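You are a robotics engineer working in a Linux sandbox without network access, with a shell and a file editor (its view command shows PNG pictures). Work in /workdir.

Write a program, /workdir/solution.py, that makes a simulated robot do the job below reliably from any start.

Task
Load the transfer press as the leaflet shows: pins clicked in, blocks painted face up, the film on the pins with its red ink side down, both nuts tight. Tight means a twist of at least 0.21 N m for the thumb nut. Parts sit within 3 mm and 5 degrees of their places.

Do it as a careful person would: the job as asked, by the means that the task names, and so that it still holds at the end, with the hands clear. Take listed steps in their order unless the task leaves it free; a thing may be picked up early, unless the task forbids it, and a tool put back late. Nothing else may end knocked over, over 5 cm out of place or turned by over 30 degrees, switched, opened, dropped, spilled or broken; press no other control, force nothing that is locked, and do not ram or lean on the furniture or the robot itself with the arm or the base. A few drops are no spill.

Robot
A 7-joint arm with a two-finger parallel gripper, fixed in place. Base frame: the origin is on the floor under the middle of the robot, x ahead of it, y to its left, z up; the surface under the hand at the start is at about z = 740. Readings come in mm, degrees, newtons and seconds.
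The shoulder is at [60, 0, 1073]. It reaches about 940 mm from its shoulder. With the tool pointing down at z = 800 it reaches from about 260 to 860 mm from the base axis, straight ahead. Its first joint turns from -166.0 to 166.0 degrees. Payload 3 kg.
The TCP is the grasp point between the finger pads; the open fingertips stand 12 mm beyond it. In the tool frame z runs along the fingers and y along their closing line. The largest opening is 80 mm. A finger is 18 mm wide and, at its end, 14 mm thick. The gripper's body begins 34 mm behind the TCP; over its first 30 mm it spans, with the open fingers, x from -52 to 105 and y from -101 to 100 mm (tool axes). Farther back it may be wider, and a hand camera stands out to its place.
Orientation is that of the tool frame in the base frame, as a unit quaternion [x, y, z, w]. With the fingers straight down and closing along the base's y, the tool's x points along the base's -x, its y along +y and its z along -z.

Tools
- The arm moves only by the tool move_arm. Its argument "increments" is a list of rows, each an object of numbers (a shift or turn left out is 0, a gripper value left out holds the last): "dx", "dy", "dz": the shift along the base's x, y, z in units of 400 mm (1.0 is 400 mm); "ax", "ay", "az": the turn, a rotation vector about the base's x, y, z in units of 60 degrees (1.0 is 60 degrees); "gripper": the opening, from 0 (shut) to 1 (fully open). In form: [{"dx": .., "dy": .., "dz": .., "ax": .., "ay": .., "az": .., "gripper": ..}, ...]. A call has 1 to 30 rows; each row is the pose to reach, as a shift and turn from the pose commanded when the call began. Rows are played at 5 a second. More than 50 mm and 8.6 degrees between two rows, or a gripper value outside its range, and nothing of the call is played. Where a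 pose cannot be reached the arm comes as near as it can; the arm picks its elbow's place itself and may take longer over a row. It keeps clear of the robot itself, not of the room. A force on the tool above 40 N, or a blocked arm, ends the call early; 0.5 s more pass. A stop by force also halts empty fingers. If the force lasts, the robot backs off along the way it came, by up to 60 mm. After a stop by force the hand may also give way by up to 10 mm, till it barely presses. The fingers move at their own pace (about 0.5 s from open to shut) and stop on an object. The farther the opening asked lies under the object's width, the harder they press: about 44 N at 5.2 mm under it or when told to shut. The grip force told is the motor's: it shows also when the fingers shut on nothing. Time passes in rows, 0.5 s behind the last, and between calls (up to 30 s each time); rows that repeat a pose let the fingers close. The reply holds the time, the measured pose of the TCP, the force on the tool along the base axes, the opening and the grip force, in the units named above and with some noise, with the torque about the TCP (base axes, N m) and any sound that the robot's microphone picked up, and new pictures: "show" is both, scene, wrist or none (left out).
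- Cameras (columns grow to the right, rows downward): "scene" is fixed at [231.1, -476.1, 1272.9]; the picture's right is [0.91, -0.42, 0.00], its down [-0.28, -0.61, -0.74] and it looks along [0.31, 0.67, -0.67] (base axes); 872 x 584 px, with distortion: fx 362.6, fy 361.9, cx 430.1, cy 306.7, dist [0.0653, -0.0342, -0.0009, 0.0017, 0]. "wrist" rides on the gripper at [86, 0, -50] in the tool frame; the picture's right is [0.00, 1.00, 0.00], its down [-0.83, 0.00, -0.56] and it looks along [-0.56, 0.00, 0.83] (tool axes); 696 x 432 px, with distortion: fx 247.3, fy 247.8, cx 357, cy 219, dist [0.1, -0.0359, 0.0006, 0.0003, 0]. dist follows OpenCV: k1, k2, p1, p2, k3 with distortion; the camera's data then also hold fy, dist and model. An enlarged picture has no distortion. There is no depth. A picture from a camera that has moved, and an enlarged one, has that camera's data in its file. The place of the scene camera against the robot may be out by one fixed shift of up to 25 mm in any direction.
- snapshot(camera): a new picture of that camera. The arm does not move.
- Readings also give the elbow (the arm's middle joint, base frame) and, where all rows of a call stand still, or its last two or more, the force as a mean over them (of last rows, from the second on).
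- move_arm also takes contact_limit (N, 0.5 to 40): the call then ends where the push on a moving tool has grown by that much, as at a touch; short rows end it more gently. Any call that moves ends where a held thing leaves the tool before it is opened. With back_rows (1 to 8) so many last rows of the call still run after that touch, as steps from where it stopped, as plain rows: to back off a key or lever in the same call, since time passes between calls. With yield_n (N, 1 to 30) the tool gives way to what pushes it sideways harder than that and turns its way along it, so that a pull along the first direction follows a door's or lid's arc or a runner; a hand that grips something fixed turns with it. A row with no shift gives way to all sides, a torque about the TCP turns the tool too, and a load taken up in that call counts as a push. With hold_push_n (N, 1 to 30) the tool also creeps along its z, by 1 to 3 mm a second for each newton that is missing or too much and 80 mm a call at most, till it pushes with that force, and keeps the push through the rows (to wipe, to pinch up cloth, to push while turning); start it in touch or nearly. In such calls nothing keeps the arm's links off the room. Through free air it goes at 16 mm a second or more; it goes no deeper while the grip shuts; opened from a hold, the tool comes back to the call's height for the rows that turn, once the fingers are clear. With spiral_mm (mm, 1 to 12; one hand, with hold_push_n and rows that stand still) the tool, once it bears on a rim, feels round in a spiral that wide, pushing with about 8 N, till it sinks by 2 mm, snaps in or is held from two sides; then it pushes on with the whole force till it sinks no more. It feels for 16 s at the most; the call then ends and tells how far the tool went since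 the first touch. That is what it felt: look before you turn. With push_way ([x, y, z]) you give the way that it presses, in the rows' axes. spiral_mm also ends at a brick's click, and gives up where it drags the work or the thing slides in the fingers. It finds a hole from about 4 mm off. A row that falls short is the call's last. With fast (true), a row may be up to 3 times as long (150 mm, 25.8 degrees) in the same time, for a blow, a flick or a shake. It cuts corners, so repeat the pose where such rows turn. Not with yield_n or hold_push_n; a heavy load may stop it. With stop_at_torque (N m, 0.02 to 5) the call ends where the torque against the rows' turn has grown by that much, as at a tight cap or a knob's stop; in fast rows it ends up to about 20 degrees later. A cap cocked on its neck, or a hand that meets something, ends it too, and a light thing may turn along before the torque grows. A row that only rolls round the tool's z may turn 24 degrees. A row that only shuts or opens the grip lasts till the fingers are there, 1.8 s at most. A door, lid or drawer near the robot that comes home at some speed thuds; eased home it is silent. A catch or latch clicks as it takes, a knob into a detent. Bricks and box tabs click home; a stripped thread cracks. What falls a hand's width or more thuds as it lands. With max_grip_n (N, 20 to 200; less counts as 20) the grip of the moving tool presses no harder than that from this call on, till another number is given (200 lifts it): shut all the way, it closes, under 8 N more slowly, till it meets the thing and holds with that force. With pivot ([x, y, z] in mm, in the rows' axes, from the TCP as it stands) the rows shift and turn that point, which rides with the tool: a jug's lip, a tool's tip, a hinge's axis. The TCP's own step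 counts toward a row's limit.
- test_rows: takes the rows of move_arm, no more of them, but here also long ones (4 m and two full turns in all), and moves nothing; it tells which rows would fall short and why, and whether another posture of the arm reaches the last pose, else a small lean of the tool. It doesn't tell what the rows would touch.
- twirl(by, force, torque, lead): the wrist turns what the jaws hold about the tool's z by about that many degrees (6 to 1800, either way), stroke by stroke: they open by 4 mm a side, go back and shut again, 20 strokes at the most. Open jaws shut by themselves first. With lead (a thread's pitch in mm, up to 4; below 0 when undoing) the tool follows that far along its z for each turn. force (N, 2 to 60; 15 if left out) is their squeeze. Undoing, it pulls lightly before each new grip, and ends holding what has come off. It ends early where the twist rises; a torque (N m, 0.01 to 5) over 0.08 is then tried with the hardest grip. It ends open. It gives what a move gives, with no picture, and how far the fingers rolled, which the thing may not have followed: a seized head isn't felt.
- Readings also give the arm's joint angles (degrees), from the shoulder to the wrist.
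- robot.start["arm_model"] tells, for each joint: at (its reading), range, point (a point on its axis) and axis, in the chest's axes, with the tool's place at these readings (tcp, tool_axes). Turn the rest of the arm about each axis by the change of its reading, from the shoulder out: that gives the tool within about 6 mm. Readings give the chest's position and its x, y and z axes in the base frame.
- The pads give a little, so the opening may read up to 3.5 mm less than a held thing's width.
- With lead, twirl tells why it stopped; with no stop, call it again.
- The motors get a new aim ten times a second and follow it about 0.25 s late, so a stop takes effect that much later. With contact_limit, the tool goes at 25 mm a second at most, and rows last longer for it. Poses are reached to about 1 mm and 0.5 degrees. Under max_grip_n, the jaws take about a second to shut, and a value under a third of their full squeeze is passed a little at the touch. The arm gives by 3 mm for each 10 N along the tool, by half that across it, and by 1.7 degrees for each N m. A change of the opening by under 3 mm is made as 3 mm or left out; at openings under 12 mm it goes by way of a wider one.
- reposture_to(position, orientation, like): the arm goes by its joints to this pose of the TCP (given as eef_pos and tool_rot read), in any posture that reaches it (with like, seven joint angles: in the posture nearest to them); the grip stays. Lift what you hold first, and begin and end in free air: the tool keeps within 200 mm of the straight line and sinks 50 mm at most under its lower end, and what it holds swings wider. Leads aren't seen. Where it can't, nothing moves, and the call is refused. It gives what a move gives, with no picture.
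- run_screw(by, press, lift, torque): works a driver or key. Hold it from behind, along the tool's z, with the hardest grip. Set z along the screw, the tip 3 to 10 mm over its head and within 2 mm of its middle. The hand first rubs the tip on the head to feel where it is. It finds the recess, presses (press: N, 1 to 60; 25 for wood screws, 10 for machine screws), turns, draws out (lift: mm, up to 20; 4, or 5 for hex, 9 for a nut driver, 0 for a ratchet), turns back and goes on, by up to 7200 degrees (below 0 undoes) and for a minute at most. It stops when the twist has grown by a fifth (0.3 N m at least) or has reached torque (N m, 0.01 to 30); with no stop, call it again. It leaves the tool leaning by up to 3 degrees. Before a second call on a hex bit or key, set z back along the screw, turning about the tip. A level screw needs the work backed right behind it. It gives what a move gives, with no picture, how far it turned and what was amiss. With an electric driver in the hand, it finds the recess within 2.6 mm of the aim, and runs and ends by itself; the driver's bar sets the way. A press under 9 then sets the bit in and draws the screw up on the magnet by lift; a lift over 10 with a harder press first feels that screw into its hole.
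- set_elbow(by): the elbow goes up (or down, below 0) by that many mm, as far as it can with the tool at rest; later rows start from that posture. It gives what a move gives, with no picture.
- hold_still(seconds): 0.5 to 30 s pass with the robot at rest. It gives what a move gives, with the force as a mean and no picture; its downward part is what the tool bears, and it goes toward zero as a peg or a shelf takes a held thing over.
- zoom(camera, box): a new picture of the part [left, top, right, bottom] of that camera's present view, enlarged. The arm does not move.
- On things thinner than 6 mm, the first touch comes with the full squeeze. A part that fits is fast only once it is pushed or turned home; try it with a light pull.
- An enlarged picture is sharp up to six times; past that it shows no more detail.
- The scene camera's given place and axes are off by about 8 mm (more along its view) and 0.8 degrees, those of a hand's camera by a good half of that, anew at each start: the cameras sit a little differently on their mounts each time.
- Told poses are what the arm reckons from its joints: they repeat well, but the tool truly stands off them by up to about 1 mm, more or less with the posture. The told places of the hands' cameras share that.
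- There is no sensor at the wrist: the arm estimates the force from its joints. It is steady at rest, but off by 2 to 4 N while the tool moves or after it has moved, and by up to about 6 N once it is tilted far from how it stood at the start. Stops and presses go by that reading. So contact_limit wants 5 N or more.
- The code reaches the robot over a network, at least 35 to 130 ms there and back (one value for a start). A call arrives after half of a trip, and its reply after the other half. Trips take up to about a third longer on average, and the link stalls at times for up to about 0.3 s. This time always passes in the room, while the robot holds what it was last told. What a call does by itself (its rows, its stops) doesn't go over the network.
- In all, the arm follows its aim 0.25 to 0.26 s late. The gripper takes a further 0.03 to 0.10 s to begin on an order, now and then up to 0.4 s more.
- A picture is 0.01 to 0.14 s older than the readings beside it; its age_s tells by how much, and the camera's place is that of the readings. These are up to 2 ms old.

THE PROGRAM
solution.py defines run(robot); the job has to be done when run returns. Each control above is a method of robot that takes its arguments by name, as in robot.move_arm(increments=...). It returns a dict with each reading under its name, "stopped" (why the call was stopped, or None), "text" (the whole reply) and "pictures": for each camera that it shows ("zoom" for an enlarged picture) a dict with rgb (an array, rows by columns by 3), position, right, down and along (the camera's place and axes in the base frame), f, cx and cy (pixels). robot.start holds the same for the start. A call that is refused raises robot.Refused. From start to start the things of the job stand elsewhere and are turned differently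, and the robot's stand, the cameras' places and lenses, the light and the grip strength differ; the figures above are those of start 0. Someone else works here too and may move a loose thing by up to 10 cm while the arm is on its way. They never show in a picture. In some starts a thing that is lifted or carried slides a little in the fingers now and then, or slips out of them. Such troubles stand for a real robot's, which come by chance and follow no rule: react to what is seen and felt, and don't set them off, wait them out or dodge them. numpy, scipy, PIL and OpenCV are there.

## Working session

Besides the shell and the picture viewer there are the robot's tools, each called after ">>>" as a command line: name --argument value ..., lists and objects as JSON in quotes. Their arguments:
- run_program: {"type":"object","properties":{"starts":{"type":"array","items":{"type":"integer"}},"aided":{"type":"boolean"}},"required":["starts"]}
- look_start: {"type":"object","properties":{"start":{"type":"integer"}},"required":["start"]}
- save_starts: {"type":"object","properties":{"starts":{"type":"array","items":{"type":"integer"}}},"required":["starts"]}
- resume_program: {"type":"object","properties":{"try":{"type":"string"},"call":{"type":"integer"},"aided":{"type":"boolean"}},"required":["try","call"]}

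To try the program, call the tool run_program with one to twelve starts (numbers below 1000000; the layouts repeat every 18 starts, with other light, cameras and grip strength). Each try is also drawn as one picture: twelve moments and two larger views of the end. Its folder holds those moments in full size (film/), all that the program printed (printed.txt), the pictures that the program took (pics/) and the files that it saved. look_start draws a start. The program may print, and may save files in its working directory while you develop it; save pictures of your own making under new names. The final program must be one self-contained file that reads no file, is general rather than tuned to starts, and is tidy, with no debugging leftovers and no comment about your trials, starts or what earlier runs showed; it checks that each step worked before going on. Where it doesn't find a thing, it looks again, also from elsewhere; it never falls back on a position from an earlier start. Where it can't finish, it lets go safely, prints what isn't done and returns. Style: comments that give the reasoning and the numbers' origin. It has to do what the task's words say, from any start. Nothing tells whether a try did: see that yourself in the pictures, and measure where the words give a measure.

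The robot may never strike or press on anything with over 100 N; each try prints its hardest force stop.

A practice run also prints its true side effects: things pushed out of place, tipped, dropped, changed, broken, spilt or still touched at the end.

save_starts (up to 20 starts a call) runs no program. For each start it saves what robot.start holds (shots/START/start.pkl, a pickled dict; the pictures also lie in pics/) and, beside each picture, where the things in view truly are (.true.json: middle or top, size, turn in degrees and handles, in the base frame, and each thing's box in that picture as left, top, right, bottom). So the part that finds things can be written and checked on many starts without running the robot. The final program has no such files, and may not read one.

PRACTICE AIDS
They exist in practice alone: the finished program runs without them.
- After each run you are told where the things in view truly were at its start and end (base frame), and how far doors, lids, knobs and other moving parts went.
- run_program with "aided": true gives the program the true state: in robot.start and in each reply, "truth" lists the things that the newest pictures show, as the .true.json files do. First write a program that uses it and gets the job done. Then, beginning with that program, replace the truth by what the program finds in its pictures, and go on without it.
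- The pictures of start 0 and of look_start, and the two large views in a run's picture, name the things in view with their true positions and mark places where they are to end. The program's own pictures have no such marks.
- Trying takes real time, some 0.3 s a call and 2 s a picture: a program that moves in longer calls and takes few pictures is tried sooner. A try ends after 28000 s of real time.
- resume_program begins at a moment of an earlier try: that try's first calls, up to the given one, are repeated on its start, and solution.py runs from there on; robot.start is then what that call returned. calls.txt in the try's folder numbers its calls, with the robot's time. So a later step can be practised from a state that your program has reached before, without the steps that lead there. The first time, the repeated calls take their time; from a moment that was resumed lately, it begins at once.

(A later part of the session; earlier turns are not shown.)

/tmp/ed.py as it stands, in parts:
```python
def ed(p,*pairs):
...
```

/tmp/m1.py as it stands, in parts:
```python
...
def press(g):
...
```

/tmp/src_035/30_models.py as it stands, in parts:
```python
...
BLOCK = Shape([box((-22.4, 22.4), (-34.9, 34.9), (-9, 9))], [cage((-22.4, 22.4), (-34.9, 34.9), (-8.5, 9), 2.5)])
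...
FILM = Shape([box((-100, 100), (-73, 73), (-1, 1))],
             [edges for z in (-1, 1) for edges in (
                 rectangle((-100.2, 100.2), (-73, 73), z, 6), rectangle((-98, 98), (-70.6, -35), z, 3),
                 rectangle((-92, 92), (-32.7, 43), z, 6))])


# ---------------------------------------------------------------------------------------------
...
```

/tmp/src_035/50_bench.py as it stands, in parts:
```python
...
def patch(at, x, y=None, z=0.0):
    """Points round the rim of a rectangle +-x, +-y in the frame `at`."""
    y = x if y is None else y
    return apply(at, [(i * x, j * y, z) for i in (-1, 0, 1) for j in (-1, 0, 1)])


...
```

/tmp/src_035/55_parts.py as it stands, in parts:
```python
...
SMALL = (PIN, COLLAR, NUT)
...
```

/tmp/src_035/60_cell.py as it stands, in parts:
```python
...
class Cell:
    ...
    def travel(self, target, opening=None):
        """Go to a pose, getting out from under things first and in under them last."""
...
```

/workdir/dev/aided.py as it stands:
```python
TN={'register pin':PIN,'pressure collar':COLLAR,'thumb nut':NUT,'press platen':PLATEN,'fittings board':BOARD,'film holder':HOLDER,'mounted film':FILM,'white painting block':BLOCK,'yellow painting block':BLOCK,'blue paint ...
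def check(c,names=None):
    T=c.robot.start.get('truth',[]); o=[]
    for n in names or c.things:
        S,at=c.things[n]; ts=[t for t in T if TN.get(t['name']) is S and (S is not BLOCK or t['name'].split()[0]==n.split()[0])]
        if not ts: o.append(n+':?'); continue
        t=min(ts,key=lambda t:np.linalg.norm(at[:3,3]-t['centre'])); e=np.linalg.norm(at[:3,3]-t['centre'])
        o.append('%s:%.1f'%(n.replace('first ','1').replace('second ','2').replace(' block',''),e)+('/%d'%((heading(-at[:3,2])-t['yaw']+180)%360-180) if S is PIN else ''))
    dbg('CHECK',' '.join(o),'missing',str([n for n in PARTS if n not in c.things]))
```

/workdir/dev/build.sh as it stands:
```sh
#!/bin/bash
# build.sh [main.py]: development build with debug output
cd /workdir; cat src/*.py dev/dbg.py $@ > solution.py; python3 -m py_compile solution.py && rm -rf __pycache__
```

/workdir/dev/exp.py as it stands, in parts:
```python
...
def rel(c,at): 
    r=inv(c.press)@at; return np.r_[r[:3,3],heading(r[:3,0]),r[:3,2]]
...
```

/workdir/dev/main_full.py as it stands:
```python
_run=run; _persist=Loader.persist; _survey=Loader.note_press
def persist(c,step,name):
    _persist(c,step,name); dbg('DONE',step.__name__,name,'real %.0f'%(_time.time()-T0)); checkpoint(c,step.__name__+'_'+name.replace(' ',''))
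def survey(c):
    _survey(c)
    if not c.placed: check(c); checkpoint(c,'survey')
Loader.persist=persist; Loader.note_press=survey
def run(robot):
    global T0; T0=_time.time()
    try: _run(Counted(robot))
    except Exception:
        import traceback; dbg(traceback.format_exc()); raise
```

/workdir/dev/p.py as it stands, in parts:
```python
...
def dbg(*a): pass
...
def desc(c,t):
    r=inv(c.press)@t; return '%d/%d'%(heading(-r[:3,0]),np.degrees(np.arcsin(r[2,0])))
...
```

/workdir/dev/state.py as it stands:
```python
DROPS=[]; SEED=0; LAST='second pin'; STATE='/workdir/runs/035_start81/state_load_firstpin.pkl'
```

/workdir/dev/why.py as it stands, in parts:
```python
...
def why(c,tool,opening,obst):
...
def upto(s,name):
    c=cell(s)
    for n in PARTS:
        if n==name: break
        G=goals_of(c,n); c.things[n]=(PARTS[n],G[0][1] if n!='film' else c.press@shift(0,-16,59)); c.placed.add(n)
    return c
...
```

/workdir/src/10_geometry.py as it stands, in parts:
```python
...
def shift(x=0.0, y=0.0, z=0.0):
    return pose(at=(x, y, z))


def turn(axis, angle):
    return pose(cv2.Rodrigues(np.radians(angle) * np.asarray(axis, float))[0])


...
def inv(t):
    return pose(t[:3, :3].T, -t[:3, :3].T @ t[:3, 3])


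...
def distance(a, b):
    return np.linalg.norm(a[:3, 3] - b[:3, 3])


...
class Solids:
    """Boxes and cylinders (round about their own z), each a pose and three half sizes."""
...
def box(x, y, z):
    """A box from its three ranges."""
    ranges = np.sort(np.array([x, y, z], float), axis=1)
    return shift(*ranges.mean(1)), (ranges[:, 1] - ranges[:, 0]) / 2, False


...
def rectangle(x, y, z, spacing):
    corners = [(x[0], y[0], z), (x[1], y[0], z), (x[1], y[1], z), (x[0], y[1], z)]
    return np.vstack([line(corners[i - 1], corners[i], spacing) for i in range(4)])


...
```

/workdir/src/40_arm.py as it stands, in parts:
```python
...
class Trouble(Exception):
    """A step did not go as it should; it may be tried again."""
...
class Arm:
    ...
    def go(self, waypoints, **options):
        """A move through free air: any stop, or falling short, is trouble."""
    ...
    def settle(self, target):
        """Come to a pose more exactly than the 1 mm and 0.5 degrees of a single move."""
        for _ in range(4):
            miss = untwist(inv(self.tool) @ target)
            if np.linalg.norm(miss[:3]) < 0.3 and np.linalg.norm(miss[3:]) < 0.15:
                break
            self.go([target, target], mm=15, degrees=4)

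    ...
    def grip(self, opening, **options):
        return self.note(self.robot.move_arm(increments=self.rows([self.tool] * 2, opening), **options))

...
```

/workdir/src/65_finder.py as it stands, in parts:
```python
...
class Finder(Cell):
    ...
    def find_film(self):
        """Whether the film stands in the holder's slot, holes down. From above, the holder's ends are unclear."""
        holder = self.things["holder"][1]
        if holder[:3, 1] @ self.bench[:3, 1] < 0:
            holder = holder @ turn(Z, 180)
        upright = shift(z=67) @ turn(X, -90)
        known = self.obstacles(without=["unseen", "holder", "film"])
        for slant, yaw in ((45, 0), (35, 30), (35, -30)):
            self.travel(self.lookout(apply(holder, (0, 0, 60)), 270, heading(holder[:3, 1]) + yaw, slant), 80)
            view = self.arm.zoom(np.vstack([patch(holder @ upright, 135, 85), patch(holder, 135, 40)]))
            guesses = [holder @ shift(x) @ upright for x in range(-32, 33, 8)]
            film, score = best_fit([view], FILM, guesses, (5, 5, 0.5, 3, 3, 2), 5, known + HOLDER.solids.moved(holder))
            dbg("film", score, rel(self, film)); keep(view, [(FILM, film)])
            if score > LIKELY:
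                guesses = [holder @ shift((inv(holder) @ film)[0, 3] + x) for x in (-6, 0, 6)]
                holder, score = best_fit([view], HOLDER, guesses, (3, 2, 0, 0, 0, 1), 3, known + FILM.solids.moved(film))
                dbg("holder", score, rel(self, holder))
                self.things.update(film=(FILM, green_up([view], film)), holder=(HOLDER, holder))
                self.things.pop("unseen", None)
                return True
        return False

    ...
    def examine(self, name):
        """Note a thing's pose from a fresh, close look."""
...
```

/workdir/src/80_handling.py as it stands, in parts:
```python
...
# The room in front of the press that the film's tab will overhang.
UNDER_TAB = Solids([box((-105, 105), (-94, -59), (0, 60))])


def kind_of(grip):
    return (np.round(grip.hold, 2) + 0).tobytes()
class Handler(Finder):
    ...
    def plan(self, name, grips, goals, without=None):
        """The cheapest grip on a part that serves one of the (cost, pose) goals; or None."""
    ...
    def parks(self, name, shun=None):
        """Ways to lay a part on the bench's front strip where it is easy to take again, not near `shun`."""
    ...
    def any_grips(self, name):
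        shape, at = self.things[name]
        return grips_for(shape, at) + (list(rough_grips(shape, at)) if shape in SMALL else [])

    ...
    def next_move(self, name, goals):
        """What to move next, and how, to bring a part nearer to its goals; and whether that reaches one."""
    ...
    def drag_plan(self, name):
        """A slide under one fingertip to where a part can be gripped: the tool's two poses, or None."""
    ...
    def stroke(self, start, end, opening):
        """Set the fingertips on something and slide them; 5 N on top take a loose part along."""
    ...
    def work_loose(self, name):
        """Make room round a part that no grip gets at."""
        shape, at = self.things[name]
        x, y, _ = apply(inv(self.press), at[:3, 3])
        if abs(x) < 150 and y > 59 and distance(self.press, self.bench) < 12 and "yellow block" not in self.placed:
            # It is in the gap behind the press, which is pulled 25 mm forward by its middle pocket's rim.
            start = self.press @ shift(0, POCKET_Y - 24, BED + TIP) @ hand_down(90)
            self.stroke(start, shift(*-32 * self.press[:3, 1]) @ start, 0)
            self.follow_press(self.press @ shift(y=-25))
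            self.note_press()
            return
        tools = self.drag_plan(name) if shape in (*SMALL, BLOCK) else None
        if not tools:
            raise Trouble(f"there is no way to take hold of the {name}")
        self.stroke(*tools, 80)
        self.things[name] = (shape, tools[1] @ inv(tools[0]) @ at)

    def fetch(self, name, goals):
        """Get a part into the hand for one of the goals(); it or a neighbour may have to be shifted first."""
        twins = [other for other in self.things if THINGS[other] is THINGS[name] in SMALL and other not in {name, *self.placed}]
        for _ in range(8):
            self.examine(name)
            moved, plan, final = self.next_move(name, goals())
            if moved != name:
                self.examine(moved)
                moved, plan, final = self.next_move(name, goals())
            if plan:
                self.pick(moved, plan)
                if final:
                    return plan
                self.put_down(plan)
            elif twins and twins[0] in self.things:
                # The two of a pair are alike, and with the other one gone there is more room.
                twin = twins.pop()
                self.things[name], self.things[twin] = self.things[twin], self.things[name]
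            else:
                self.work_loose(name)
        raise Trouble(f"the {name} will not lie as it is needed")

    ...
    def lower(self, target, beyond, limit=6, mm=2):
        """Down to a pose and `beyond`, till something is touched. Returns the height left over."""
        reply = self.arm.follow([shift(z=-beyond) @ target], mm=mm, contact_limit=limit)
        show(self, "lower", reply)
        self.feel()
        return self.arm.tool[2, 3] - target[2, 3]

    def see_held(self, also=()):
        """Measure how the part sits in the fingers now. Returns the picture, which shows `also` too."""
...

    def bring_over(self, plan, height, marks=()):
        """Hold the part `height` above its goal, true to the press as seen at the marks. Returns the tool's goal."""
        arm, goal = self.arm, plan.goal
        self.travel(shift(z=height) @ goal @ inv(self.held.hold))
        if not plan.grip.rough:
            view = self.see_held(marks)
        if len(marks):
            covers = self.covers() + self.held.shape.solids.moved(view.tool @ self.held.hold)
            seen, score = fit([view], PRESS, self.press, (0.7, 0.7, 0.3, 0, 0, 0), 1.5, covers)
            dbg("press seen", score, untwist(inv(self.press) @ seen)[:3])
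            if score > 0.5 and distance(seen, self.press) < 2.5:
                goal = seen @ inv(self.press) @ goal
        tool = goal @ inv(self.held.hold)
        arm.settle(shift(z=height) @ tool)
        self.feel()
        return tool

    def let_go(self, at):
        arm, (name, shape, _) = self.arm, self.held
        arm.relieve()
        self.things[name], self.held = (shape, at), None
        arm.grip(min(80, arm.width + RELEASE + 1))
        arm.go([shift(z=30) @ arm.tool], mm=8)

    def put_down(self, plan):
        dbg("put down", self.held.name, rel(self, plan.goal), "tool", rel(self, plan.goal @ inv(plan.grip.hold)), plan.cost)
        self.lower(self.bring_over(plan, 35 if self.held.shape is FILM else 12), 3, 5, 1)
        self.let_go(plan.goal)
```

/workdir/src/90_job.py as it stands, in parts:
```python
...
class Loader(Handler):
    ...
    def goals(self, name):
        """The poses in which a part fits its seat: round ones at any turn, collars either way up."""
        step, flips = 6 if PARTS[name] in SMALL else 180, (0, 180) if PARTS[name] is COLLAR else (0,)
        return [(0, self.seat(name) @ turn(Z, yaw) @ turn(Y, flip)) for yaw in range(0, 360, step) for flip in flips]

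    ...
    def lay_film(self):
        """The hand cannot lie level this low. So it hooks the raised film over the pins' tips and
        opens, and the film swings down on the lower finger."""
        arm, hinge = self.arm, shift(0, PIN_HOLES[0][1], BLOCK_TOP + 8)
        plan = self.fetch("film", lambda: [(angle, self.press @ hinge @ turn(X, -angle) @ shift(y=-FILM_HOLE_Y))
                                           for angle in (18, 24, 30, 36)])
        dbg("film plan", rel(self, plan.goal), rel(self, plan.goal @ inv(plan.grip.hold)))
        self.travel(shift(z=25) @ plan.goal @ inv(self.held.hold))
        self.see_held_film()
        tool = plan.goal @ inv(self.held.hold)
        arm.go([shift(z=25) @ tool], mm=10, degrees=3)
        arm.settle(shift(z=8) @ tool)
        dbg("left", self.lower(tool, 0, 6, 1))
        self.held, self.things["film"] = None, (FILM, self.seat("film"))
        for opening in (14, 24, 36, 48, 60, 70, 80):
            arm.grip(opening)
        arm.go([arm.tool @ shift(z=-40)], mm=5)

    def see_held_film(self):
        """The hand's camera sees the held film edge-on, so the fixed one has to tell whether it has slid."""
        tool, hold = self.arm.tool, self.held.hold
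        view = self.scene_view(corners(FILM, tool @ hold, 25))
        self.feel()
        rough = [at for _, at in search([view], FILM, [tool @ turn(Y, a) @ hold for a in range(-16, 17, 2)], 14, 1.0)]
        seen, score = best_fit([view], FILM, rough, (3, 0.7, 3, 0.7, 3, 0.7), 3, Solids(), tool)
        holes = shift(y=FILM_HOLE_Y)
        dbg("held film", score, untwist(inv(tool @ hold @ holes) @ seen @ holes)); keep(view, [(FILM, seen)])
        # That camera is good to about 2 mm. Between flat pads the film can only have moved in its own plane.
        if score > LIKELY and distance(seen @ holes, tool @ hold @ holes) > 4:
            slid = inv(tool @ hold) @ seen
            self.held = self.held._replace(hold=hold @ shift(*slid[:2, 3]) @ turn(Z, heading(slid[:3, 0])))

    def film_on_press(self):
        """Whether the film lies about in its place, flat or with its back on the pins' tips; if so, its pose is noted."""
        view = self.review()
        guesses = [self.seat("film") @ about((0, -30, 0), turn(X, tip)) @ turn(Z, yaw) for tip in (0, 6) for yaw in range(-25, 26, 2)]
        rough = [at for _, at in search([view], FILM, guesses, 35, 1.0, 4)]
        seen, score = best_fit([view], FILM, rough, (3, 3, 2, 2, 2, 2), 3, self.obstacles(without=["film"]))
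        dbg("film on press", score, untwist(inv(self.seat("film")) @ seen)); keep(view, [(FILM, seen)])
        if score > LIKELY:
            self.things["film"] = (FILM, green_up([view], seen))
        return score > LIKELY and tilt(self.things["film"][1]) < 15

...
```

```bash
cd /workdir; cat > /tmp/e1.py <<'E'
exec(open('/tmp/ed.py').read())
s=open('src/90_job.py').read()
a=s.index('    def see_held_film(self):'); b=s.index('    def film_on_press(self):')
meth=s[a:b]; open('src/90_job.py','w').write(s[:a]+s[b:])
ed('src/80_handling.py',
'''    def bring_over(self, plan, height, marks=()):''', meth+'''    def bring_over(self, plan, height, marks=()):''',
'''        if not plan.grip.rough:
            view = self.see_held(marks)
''','''        if self.held.shape is FILM:
            self.see_held_film()
        elif not plan.grip.rough:
            view = self.see_held(marks)
''',
'''35 if self.held.shape is FILM else 12''','''45 if self.held.shape is FILM else 12''',
'''        tools = self.drag_plan(name) if shape in (*SMALL, BLOCK) else None
        if not tools:
            raise Trouble(f"there is no way to take hold of the {name}")
        self.stroke(*tools, 80)
        self.things[name] = (shape, tools[1] @ inv(tools[0]) @ at)
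''','''        loose = shape in (*SMALL, BLOCK)
        tools = loose and self.drag_plan(name)
        if tools:
            self.stroke(*tools, 80)
            self.things[name] = (shape, tools[1] @ inv(tools[0]) @ at)
        elif loose and "film" not in self.placed and self.plan(name, self.any_grips(name), self.parks(name), without="film"):
            self.put_down(self.fetch("film", lambda: [(0, self.press @ FILM_ASIDE)]))
        else:
            raise Trouble(f"there is no way to take hold of the {name}")

    def stow_film(self):
        """Stand the film in its holder again, feeling across the ridge for the slot."""
        self.examine("holder")
        holder = self.things["holder"][1]
        slot = holder @ turn(Z, 180 * (holder[:3, 1] @ self.bench[:3, 1] < 0)) @ IN_SLOT
        tool = self.bring_over(self.fetch("film", lambda: [(0, slot)]), 30)
        for across in (0, 1, -1, 2, -2, 3, -3):
            aim = shift(*across * slot[:3, 2]) @ tool
            self.arm.settle(shift(z=26) @ aim)
            left = self.lower(aim, 2, 5, 1)
            dbg("slot", across, left)
            if left < 3:
                return self.let_go(slot)
            self.arm.go([shift(z=26) @ aim], mm=4)
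        raise Trouble("the film does not go back into its holder")
''',
'''                self.put_down(plan)
            elif twins''','''                self.put_down(plan)
                if moved == name and "film" in self.things and distance(self.things["film"][1], self.press @ FILM_ASIDE) < 20:
                    self.stow_film()
            elif twins''',
'''UNDER_TAB = Solids([box((-105, 105), (-94, -59), (0, 60))])
''','''UNDER_TAB = Solids([box((-105, 105), (-94, -59), (0, 60))])
# Where the film waits while it would be in the arm's way: in the gap behind the press, leaning on its back edge.
FILM_ASIDE = shift(0, 69.5, 0) @ turn(X, 12 - 90) @ shift(y=-73)
''')
ed('src/65_finder.py',
'''        upright = shift(z=67) @ turn(X, -90)
''','',
'patch(holder @ upright, 135, 85)','patch(holder @ IN_SLOT, 135, 85)','holder @ shift(x) @ upright','holder @ shift(x) @ IN_SLOT')
ed('src/30_models.py','''                 rectangle((-92, 92), (-32.7, 43), z, 6))])
''','''                 rectangle((-92, 92), (-32.7, 43), z, 6))])
IN_SLOT = shift(z=67) @ turn(X, -90)         # its pose in the holder, holes down
''')
ed('src/90_job.py',('''        self.travel(shift(z=25) @ plan.goal @ inv(self.held.hold))''','''        arm.settle(shift(z=8) @ tool)
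        dbg("left"'''),'''        tool = self.bring_over(plan, 25)
''')
E
python3 /tmp/e1.py; grep -n -A16 "def lay_film" src/90_job.py; cat > /tmp/l7.py <<'E'
import sys; A=sys.argv[1:]; sys.argv=sys.argv[:1]
exec(open('dev/why.py').read())
c=upto(7,'second pin'); n='second pin'; S,at=c.things[n]
def D(p): return p and (round(p.cost),desc(c,p.grip.tool),p.grip.opening,p.grip.rough,rel(c,p.goal)[:3].round())
t0=time.time(); print('drag',c.drag_plan(n),time.time()-t0)
print(D(c.plan(n,c.any_grips(n),c.parks(n),without='film')),time.time()-t0)
home=c.things['film'][1]
m,p,f=c.next_move('film',[(0,c.press@FILM_ASIDE)]); print(D(p)); c.things['film']=(FILM,p.goal)
m,p,f=c.next_move(n,c.goals(n)); print(m,D(p),f,time.time()-t0); c.things[m]=(S,p.goal)
m,p,f=c.next_move('film',[(0,home)]); print(D(p))
E
python3 /tmp/l7.py
```

```text
101:    def lay_film(self):
102-        """The hand cannot lie level this low. So it hooks the raised film over the pins' tips and
103-        opens, and the film swings down on the lower finger."""
104-        arm, hinge = self.arm, shift(0, PIN_HOLES[0][1], BLOCK_TOP + 8)
105-        plan = self.fetch("film", lambda: [(angle, self.press @ hinge @ turn(X, -angle) @ shift(y=-FILM_HOLE_Y))
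106-                                           for angle in (18, 24, 30, 36)])
107-        dbg("film plan", rel(self, plan.goal), rel(self, plan.goal @ inv(plan.grip.hold)))
108-        tool = self.bring_over(plan, 25)
109-        arm.settle(shift(z=8) @ tool)
110-        dbg("left", self.lower(tool, 0, 6, 1))
111-        self.held, self.things["film"] = None, (FILM, self.seat("film"))
112-        for opening in (14, 24, 36, 48, 60, 70, 80):
113-            arm.grip(opening)
114-        arm.go([arm.tool @ shift(z=-40)], mm=5)
115-
116-    def film_on_press(self):
117-        """Whether the film lies about in its place, flat or with its back on the pins' tips; if so, its pose is noted."""
drag None 0.24364256858825684
(31, '-104/29', np.float64(51.000000000000014), True, array([ 270., -170.,    7.])) 1.9289577007293701
(2, '178/-29', 22, False, array([ 0., 54., 71.]))
second pin (31, '-104/29', np.float64(51.000000000000014), True, array([ 270., -170.,    7.])) False 3.9460041522979736
(2, '-173/-29', 22, False, array([-262.,   12.,   83.]))
```

```bash
cd /workdir; echo "DROPS=[]; SEED=0; LAST='second pin'" > dev/state.py; dev/build.sh dev/exp.py dev/aided.py dev/state.py dev/drop.py
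```

```text
(no output)
```

>>> run_program --starts '[25]' --aided true

```text
start 25: the program ran to its end; ended at 995 s after 500 calls; force stops 0; side effects: none; picture: runs/039_start25/film.png
truly, at the start (base frame, mm): white painting block middle [585.0, 255.0, 749.0], turned -179.0 degrees; yellow painting block middle [490.0, 298.0, 749.0], turned 30.0 degrees; blue painting block middle [421.0, 433.0, 749.0], turned 121.0 degrees; pressure collar middle [471.0, 727.0, 745.0], turned 37.0 degrees; pressure collar middle [283.0, 562.0, 761.0], turned 42.0 degrees; mounted film middle [392.0, 662.0, 823.0], turned -45.0 degrees; press platen middle [794.0, 292.0, 761.0], turned 42.0 degrees; register pin middle [410.0, 787.0, 747.0], turned 120.0 degrees; thumb nut middle [545.0, 347.0, 748.0], turned -156.0 degrees; register pin middle [475.0, 387.0, 747.0], turned 5.0 degrees; thumb nut middle [172.0, 600.0, 748.0], turned -49.0 degrees
truly, at the end (base frame, mm): white painting block middle [585.0, 255.0, 749.0], turned -179.0 degrees; yellow painting block middle [490.0, 298.0, 749.0], turned 30.0 degrees; blue painting block middle [421.0, 433.0, 749.0], turned 121.0 degrees; pressure collar middle [471.0, 727.0, 745.0], turned 37.0 degrees; pressure collar middle [283.0, 562.0, 761.0], turned 42.0 degrees; mounted film middle [391.0, 661.0, 823.0], turned -45.0 degrees; press platen middle [794.0, 292.0, 761.0], turned 42.0 degrees; register pin middle [635.0, 465.0, 788.0], turned -159.0 degrees; thumb nut middle [545.0, 347.0, 748.0], turned -156.0 degrees; register pin middle [565.0, 536.0, 789.0], turned -146.0 degrees; thumb nut middle [172.0, 600.0, 748.0], turned -49.0 degrees; leaflet middle [687.0, 588.0,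 873.0], turned -45.0 degrees; transfer press middle [569.0, 470.0, 789.0], turned -45.0 degrees; film holder middle [391.0, 661.0, 756.0], turned -45.0 degrees; fittings board middle [310.0, 547.0, 748.0], turned -53.0 degrees; brown mailer left inner wall middle [807.0, 137.0, 741.0], turned to -0.0 degrees (shut 90.0, open 0.0)
truly, parts that move: brown mailer left inner wall turns from 90 (shut) to 0 (open) degrees: -0 at the start, -0 to -0 on the way, -0 at the end; brown mailer left wall top turns from 90 (shut) to 0 (open) degrees: -0 at the start, -0 to -0 on the way, -0 at the end; brown mailer left outer wall turns from 90 (shut) to 0 (open) degrees: -0 at the start, -0 to -0 on the way, -0 at the end; brown mailer left back ear turns from 90 (shut) to 0 (open) degrees: 0 at the start, 0 to 0 on the way, 0 at the end; brown mailer left front ear turns from 90 (shut) to 0 (open) degrees: -0 at the start, -0 to -0 on the way, -0 at the end
Trouble with the first pin: a move ended early (stopped in row 9: the held thing left the tool; the commanded pose is now the measured one).
Trouble with the second pin: a move ended early (stopped in row 7: the held thing left the tool; the commanded pose is now the measured one).
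```

```bash
cd /workdir; grep -E "^pick|lower|grip|lift|put down|DONE|TROUB|held|push|slot|LOST|fallen|FILM|HOLDER|CHECKP" runs/039_start25/dbg.txt | cut -c1-165
```

```text
CHECKPOINT survey call 91
fallen 0.61 [  -7.59 -124.74    6.87  -30.82   -0.64   -0.77   -0.  ]
pick first pin [  -7.59 -124.76    6.91 -129.87   -0.64   -0.77    0.  ] tool [  -7.59 -124.76   16.77   50.13    0.26    0.31   -0.91] cost 8.0 open 25.0 
  lower t297 tcp [  -7.63 -125.22   16.9 ] F [-0.7 -1.2  0. ] w 24.5 g 0.0 stop  | []
  grip t298 tcp [  -7.63 -125.08   16.9 ] F [-0.6 -1.2  0.1] w 12.7 g 31.0 stop  | []
  lift t299 tcp [  -7.41 -125.01   32.1 ] F [-1.1 -0.4 -3.1] w 12.7 g 31.2 stop  | []
put down first pin [123.   -47.    47.   -30.     0.87  -0.5    0.  ] tool [123.   -47.    56.85 150.    -0.35   0.2   -0.91] 42.51
STOP call 132 move_arm stopped in row 9: the held thing left the tool; the commanded pose is  tcp [510.2 376.5 788.8] J [ 41.  32.  -2. 122. -47.  17. -37.] F [-3.1 
TROUBLE first pin a move ended early (stopped in row 9: the held thing left the tool; the commanded pose is now the measured one)
LOST first pin [  23.01 -103.4    39.27  116.03   -0.96    0.17    0.2 ]
fallen 0.62 [  11.09 -105.84    6.48  176.84   -1.      0.01    0.02]
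fallen 0.64 [  11.44 -106.      6.02   -4.91   -1.      0.01    0.01]
pick first pin [  10.93 -105.6     7.03 -179.25   -1.     -0.01    0.  ] tool [  10.93 -105.6    14.33 -179.25    0.      0.     -1.  ] cost 0.0 open 25.0 
  lower t406 tcp [  10.7 -105.8   15.1] F [ 0.6 -0.3 -0.1] w 24.5 g 0.0 stop  | []
  grip t407 tcp [  10.63 -105.87   15.1 ] F [ 0.5 -0.2 -0.1] w 12.7 g 30.5 stop  | []
  lift t409 tcp [  10.77 -105.87   29.5 ] F [ 0.6 -0.7 -2.6] w 12.7 g 31.1 stop  | []
put down first pin [123.   -47.    47.   -70.     0.34  -0.94   0.  ] tool [123.  -47.   54.3 -70.    0.   -0.   -1. ] 56.07
held first pin 0.85 1 [-0.    0.14 -0.08] [-0.02 -0.39  0.23]
  lower t424 tcp [123.46 -46.99  54.9 ] F [ 2.3 -1.1 -1.1] w 12.7 g 31.0 stop stopped in row 16: the force on the tool changed by as much  | []
fallen 0.66 [123.38 -46.37  47.45 103.38   0.34  -0.94  -0.02]
pick first pin [123.33 -46.45  47.07 -69.93   0.34  -0.94   0.  ] tool [127.1  -56.78  54.41 110.07  -0.32   0.88  -0.34] cost 23.33 open 25.0 
  lower t471 tcp [126.31 -56.32  54.6 ] F [ 0.7 -2.1  0.4] w 25.1 g 0.1 stop  | []
  grip t473 tcp [126.31 -56.32  54.6 ] F [ 0.7 -2.2  0.3] w 13.0 g 30.8 stop  | []
  lift t474 tcp [126.03 -56.88  69.2 ] F [ 1.8 -1.8 -4.2] w 13.0 g 30.8 stop  | []
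held first pin 0.81 1 [ 0.01 -0.39 -0.  ] [-0.52 -0.34 -0.03]
  lower t498 tcp [-49.96  36.58  65.3 ] F [ 1.2  0.7 -2.1] w 13.0 g 30.6 stop stopped in row 14: the force on the tool changed by as much  | []
  push t500 tcp [-50.1   37.57  59.1 ] F [-0.9 -2.5 13.1] w 13.0 g 31.0 stop  | ['heard: snap']
DONE first pin real 326
CHECKPOINT load_firstpin call 243
pick film [-260.9    11.84   82.98   -0.09    0.      1.     -0.02] tool [-220.75   13.13  145.88   -0.8    -0.5    -0.02   -0.86] cost 0.0 open 22 
  lower t570 tcp [-221.22   13.38  145.4 ] F [ 1.5 -1.4 -0.9] w 21.7 g 0.0 stop  | []
  grip t571 tcp [-221.29   13.17  145.5 ] F [ 0.9 -1.8 -0.7] w 1.6 g 30.9 stop  | []
  lift t573 tcp [-220.09   13.81  175.8 ] F [ 2.7 -0.9 -2.3] w 1.6 g 30.8 stop  | []
put down film [ 0.   54.32 71.4  -0.    0.    0.98  0.21] tool [ 40.    41.22 133.03   6.84  -0.5    0.18  -0.85] 2.24
held film 0.85 [-0.48 -0.43 -0.34 -0.25 -0.07  0.05]
  lower t596 tcp [ 39.48  41.86 132.9 ] F [ 3.  -1.8 -2.1] w 1.6 g 30.8 stop stopped in row 5: the force on the tool changed by as much a | []
pick second pin [-336.56  111.9     7.16  -14.42    0.97   -0.25    0.  ] tool [-336.56  111.9    17.25   75.58    0.12    0.48   -0.87] cost 23.0 open 51.0 rough
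  lower t633 tcp [-336.49  112.32   17.2 ] F [ 0.4  0.3 -0.2] w 51.1 g 0.0 stop  | []
  grip t636 tcp [-336.56  112.25   17.  ] F [ 0.5  0.3 -0.1] w 37.8 g 30.7 stop  | []
  lift t638 tcp [-337.19  112.04   31.5 ] F [ 0.1 -0.9 -3. ] w 37.8 g 30.7 stop  | []
put down second pin [ 270.   -170.      7.    100.     -0.17    0.98    0.  ] tool [ 270.   -170.     17.09 -170.     -0.49   -0.09   -0.87] 30.74
STOP call 311 move_arm stopped in row 7: the held thing left the tool; the commanded pose is  tcp [430.9 728.1 795.5] J [  76.   65.  -17.   65.   -4.   34. -112.] F
TROUBLE second pin a move ended early (stopped in row 7: the held thing left the tool; the commanded pose is now the measured one)
LOST second pin [-283.17   84.9    45.62 -172.15    0.79   -0.6    -0.12]
fallen 0.61 [-305.7   100.9     6.86  -37.75    0.84   -0.54    0.  ]
fallen 0.65 [-305.7   101.      6.33  142.32    0.85   -0.53   -0.  ]
pick second pin [-305.79  100.58    6.86  -32.63    0.84   -0.54    0.  ] tool [-305.79  100.58   16.72   57.37    0.22    0.34   -0.91] cost 21.0 open 51.0 rough
  lower t743 tcp [-306.33   99.97   17.1 ] F [-0.9  0.  -1.3] w 50.5 g 0.0 stop  | []
  grip t747 tcp [-306.4   99.9   16.9] F [-1.   0.2 -1.7] w 37.5 g 31.0 stop  | []
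  lift t748 tcp [-306.54  100.04   32.3 ] F [-0.6 -0.2 -2.8] w 37.5 g 30.8 stop  | []
put down second pin [ 270.   -170.      7.    100.     -0.17    0.98    0.  ] tool [ 270.   -170.     16.85 -170.     -0.4    -0.07   -0.91] 28.78
  lower t766 tcp [ 271.32 -169.74   17.4 ] F [ 2.9 -1.7 -2.3] w 37.5 g 30.7 stop stopped in row 15: the force on the tool changed by as much  | []
inspect 1 0.85 ('HOLDER', array([-260.51,    9.82,   15.96, -179.93,    0.  ,    0.  ,    1.  ]))
fallen 0.85 [-0.16 50.93 69.9   0.06 -0.    0.96  0.28]
pick film [-0.16 50.93 69.9   0.06 -0.    0.96  0.28] tool [-40.17  33.13 130.33  -9.18   0.5    0.24  -0.83] cost 0.0 open 22 
  lower t804 tcp [-40.76  33.64 130.3 ] F [-1.1 -2.1 -1.5] w 22.0 g 0.0 stop  | []
  grip t805 tcp [-40.76  33.64 130.2 ] F [-1.2 -2.  -1.3] w 1.6 g 30.5 stop  | []
  lift t808 tcp [-40.17  25.01 158.5 ] F [-1.6 -1.7 -2.8] w 1.6 g 31.0 stop  | []
held film 0.48 [ 1.94  3.73  1.39 -0.41  0.08  0.59]
  lower t830 tcp [-301.19    9.26  145.4 ] F [ 0.9 -2.3  2.2] w 1.6 g 30.6 stop  | []
slot 0 -0.39
fallen 0.5 [ 270.12 -169.32    6.16  -79.02   -0.17    0.98   -0.  ]
pick second pin [ 270.46 -169.28    6.95  100.02   -0.17    0.98    0.  ] tool [ 270.46 -169.28   16.33  -79.98    0.05   -0.29   -0.96] cost 5.67 open 25.0 
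  lower t890 tcp [ 271.31 -168.75   16.8 ] F [ 1.1 -1.9 -2. ] w 25.1 g 0.1 stop  | []
  grip t891 tcp [ 271.31 -168.89   16.7 ] F [ 1.1 -2.  -2. ] w 12.7 g 30.1 stop  | []
  lift t892 tcp [ 271.32 -169.03   31.8 ] F [ 2.6 -0.7 -4.1] w 12.7 g 31.0 stop  | []
put down second pin [123.   -47.    47.   -40.     0.77  -0.64   0.  ] tool [123.   -47.    56.37 140.    -0.22   0.19  -0.96] 37.4
held second pin 0.79 1 [-0.09  0.28  0.29] [ 0.34 -0.18 -0.35]
  lower t908 tcp [124.3 -46.7  56.3] F [-0.5 -1.7  1.3] w 12.7 g 31.0 stop stopped in row 14: the force on the tool changed by as much  | []
fallen 0.63 [123.9  -46.72  47.74 -39.78   0.76  -0.65   0.01]
pick second pin [123.58 -46.82  47.05 -40.59   0.76  -0.65   0.  ] tool [131.94 -53.97  54.97 139.41  -0.69   0.59  -0.41] cost 22.0 open 25.0 
  lower t959 tcp [130.83 -54.04  54.9 ] F [ 2.8 -2.8 -1.3] w 25.1 g 0.1 stop  | []
  grip t960 tcp [130.83 -54.04  54.9 ] F [ 2.9 -2.9 -1.4] w 13.0 g 30.6 stop  | []
  lift t961 tcp [131.04 -54.11  69.8 ] F [ 2.3 -1.7 -4.3] w 13.0 g 31.3 stop  | []
held second pin 0.86 1 [-0.07 -0.17  0.03] [-0.52 -0.43  0.18]
  lower t982 tcp [50.88 35.6  65.3 ] F [ 1.3  0.  -2.8] w 13.0 g 31.5 stop stopped in row 15: the force on the tool changed by as much  | []
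  push t984 tcp [50.38 36.94 58.9 ] F [-1.2 -1.9 11.7] w 13.0 g 30.5 stop  | ['heard: snap']
DONE second pin real 621
CHECKPOINT load_secondpin call 500
```

```bash
cd /workdir; dev/build.sh dev/exp.py dev/aided.py dev/main_full.py; rm -rf /tmp/src_040; cp -r src /tmp/src_040; cat dev/sum.sh
```

```text
#!/bin/bash
# sum.sh run-prefix [width]: the story of each drop
for d in /workdir/runs/$1*; do echo "== $d"; grep -E '^(DROP|LOST|TROUBLE|FAILED|DONE|STOP|HUB|stroke|Traceback|.*Error|CHECK )' $d/dbg.txt | sed 's/  */ /g; s/a move ended early/early/; s/^TROUBLE [a-z]* [a-z]* /T /' | cut -c1-${2:-130} | awk '/^DONE/{printf "%s ", $0; next}{print}'; echo; done
```

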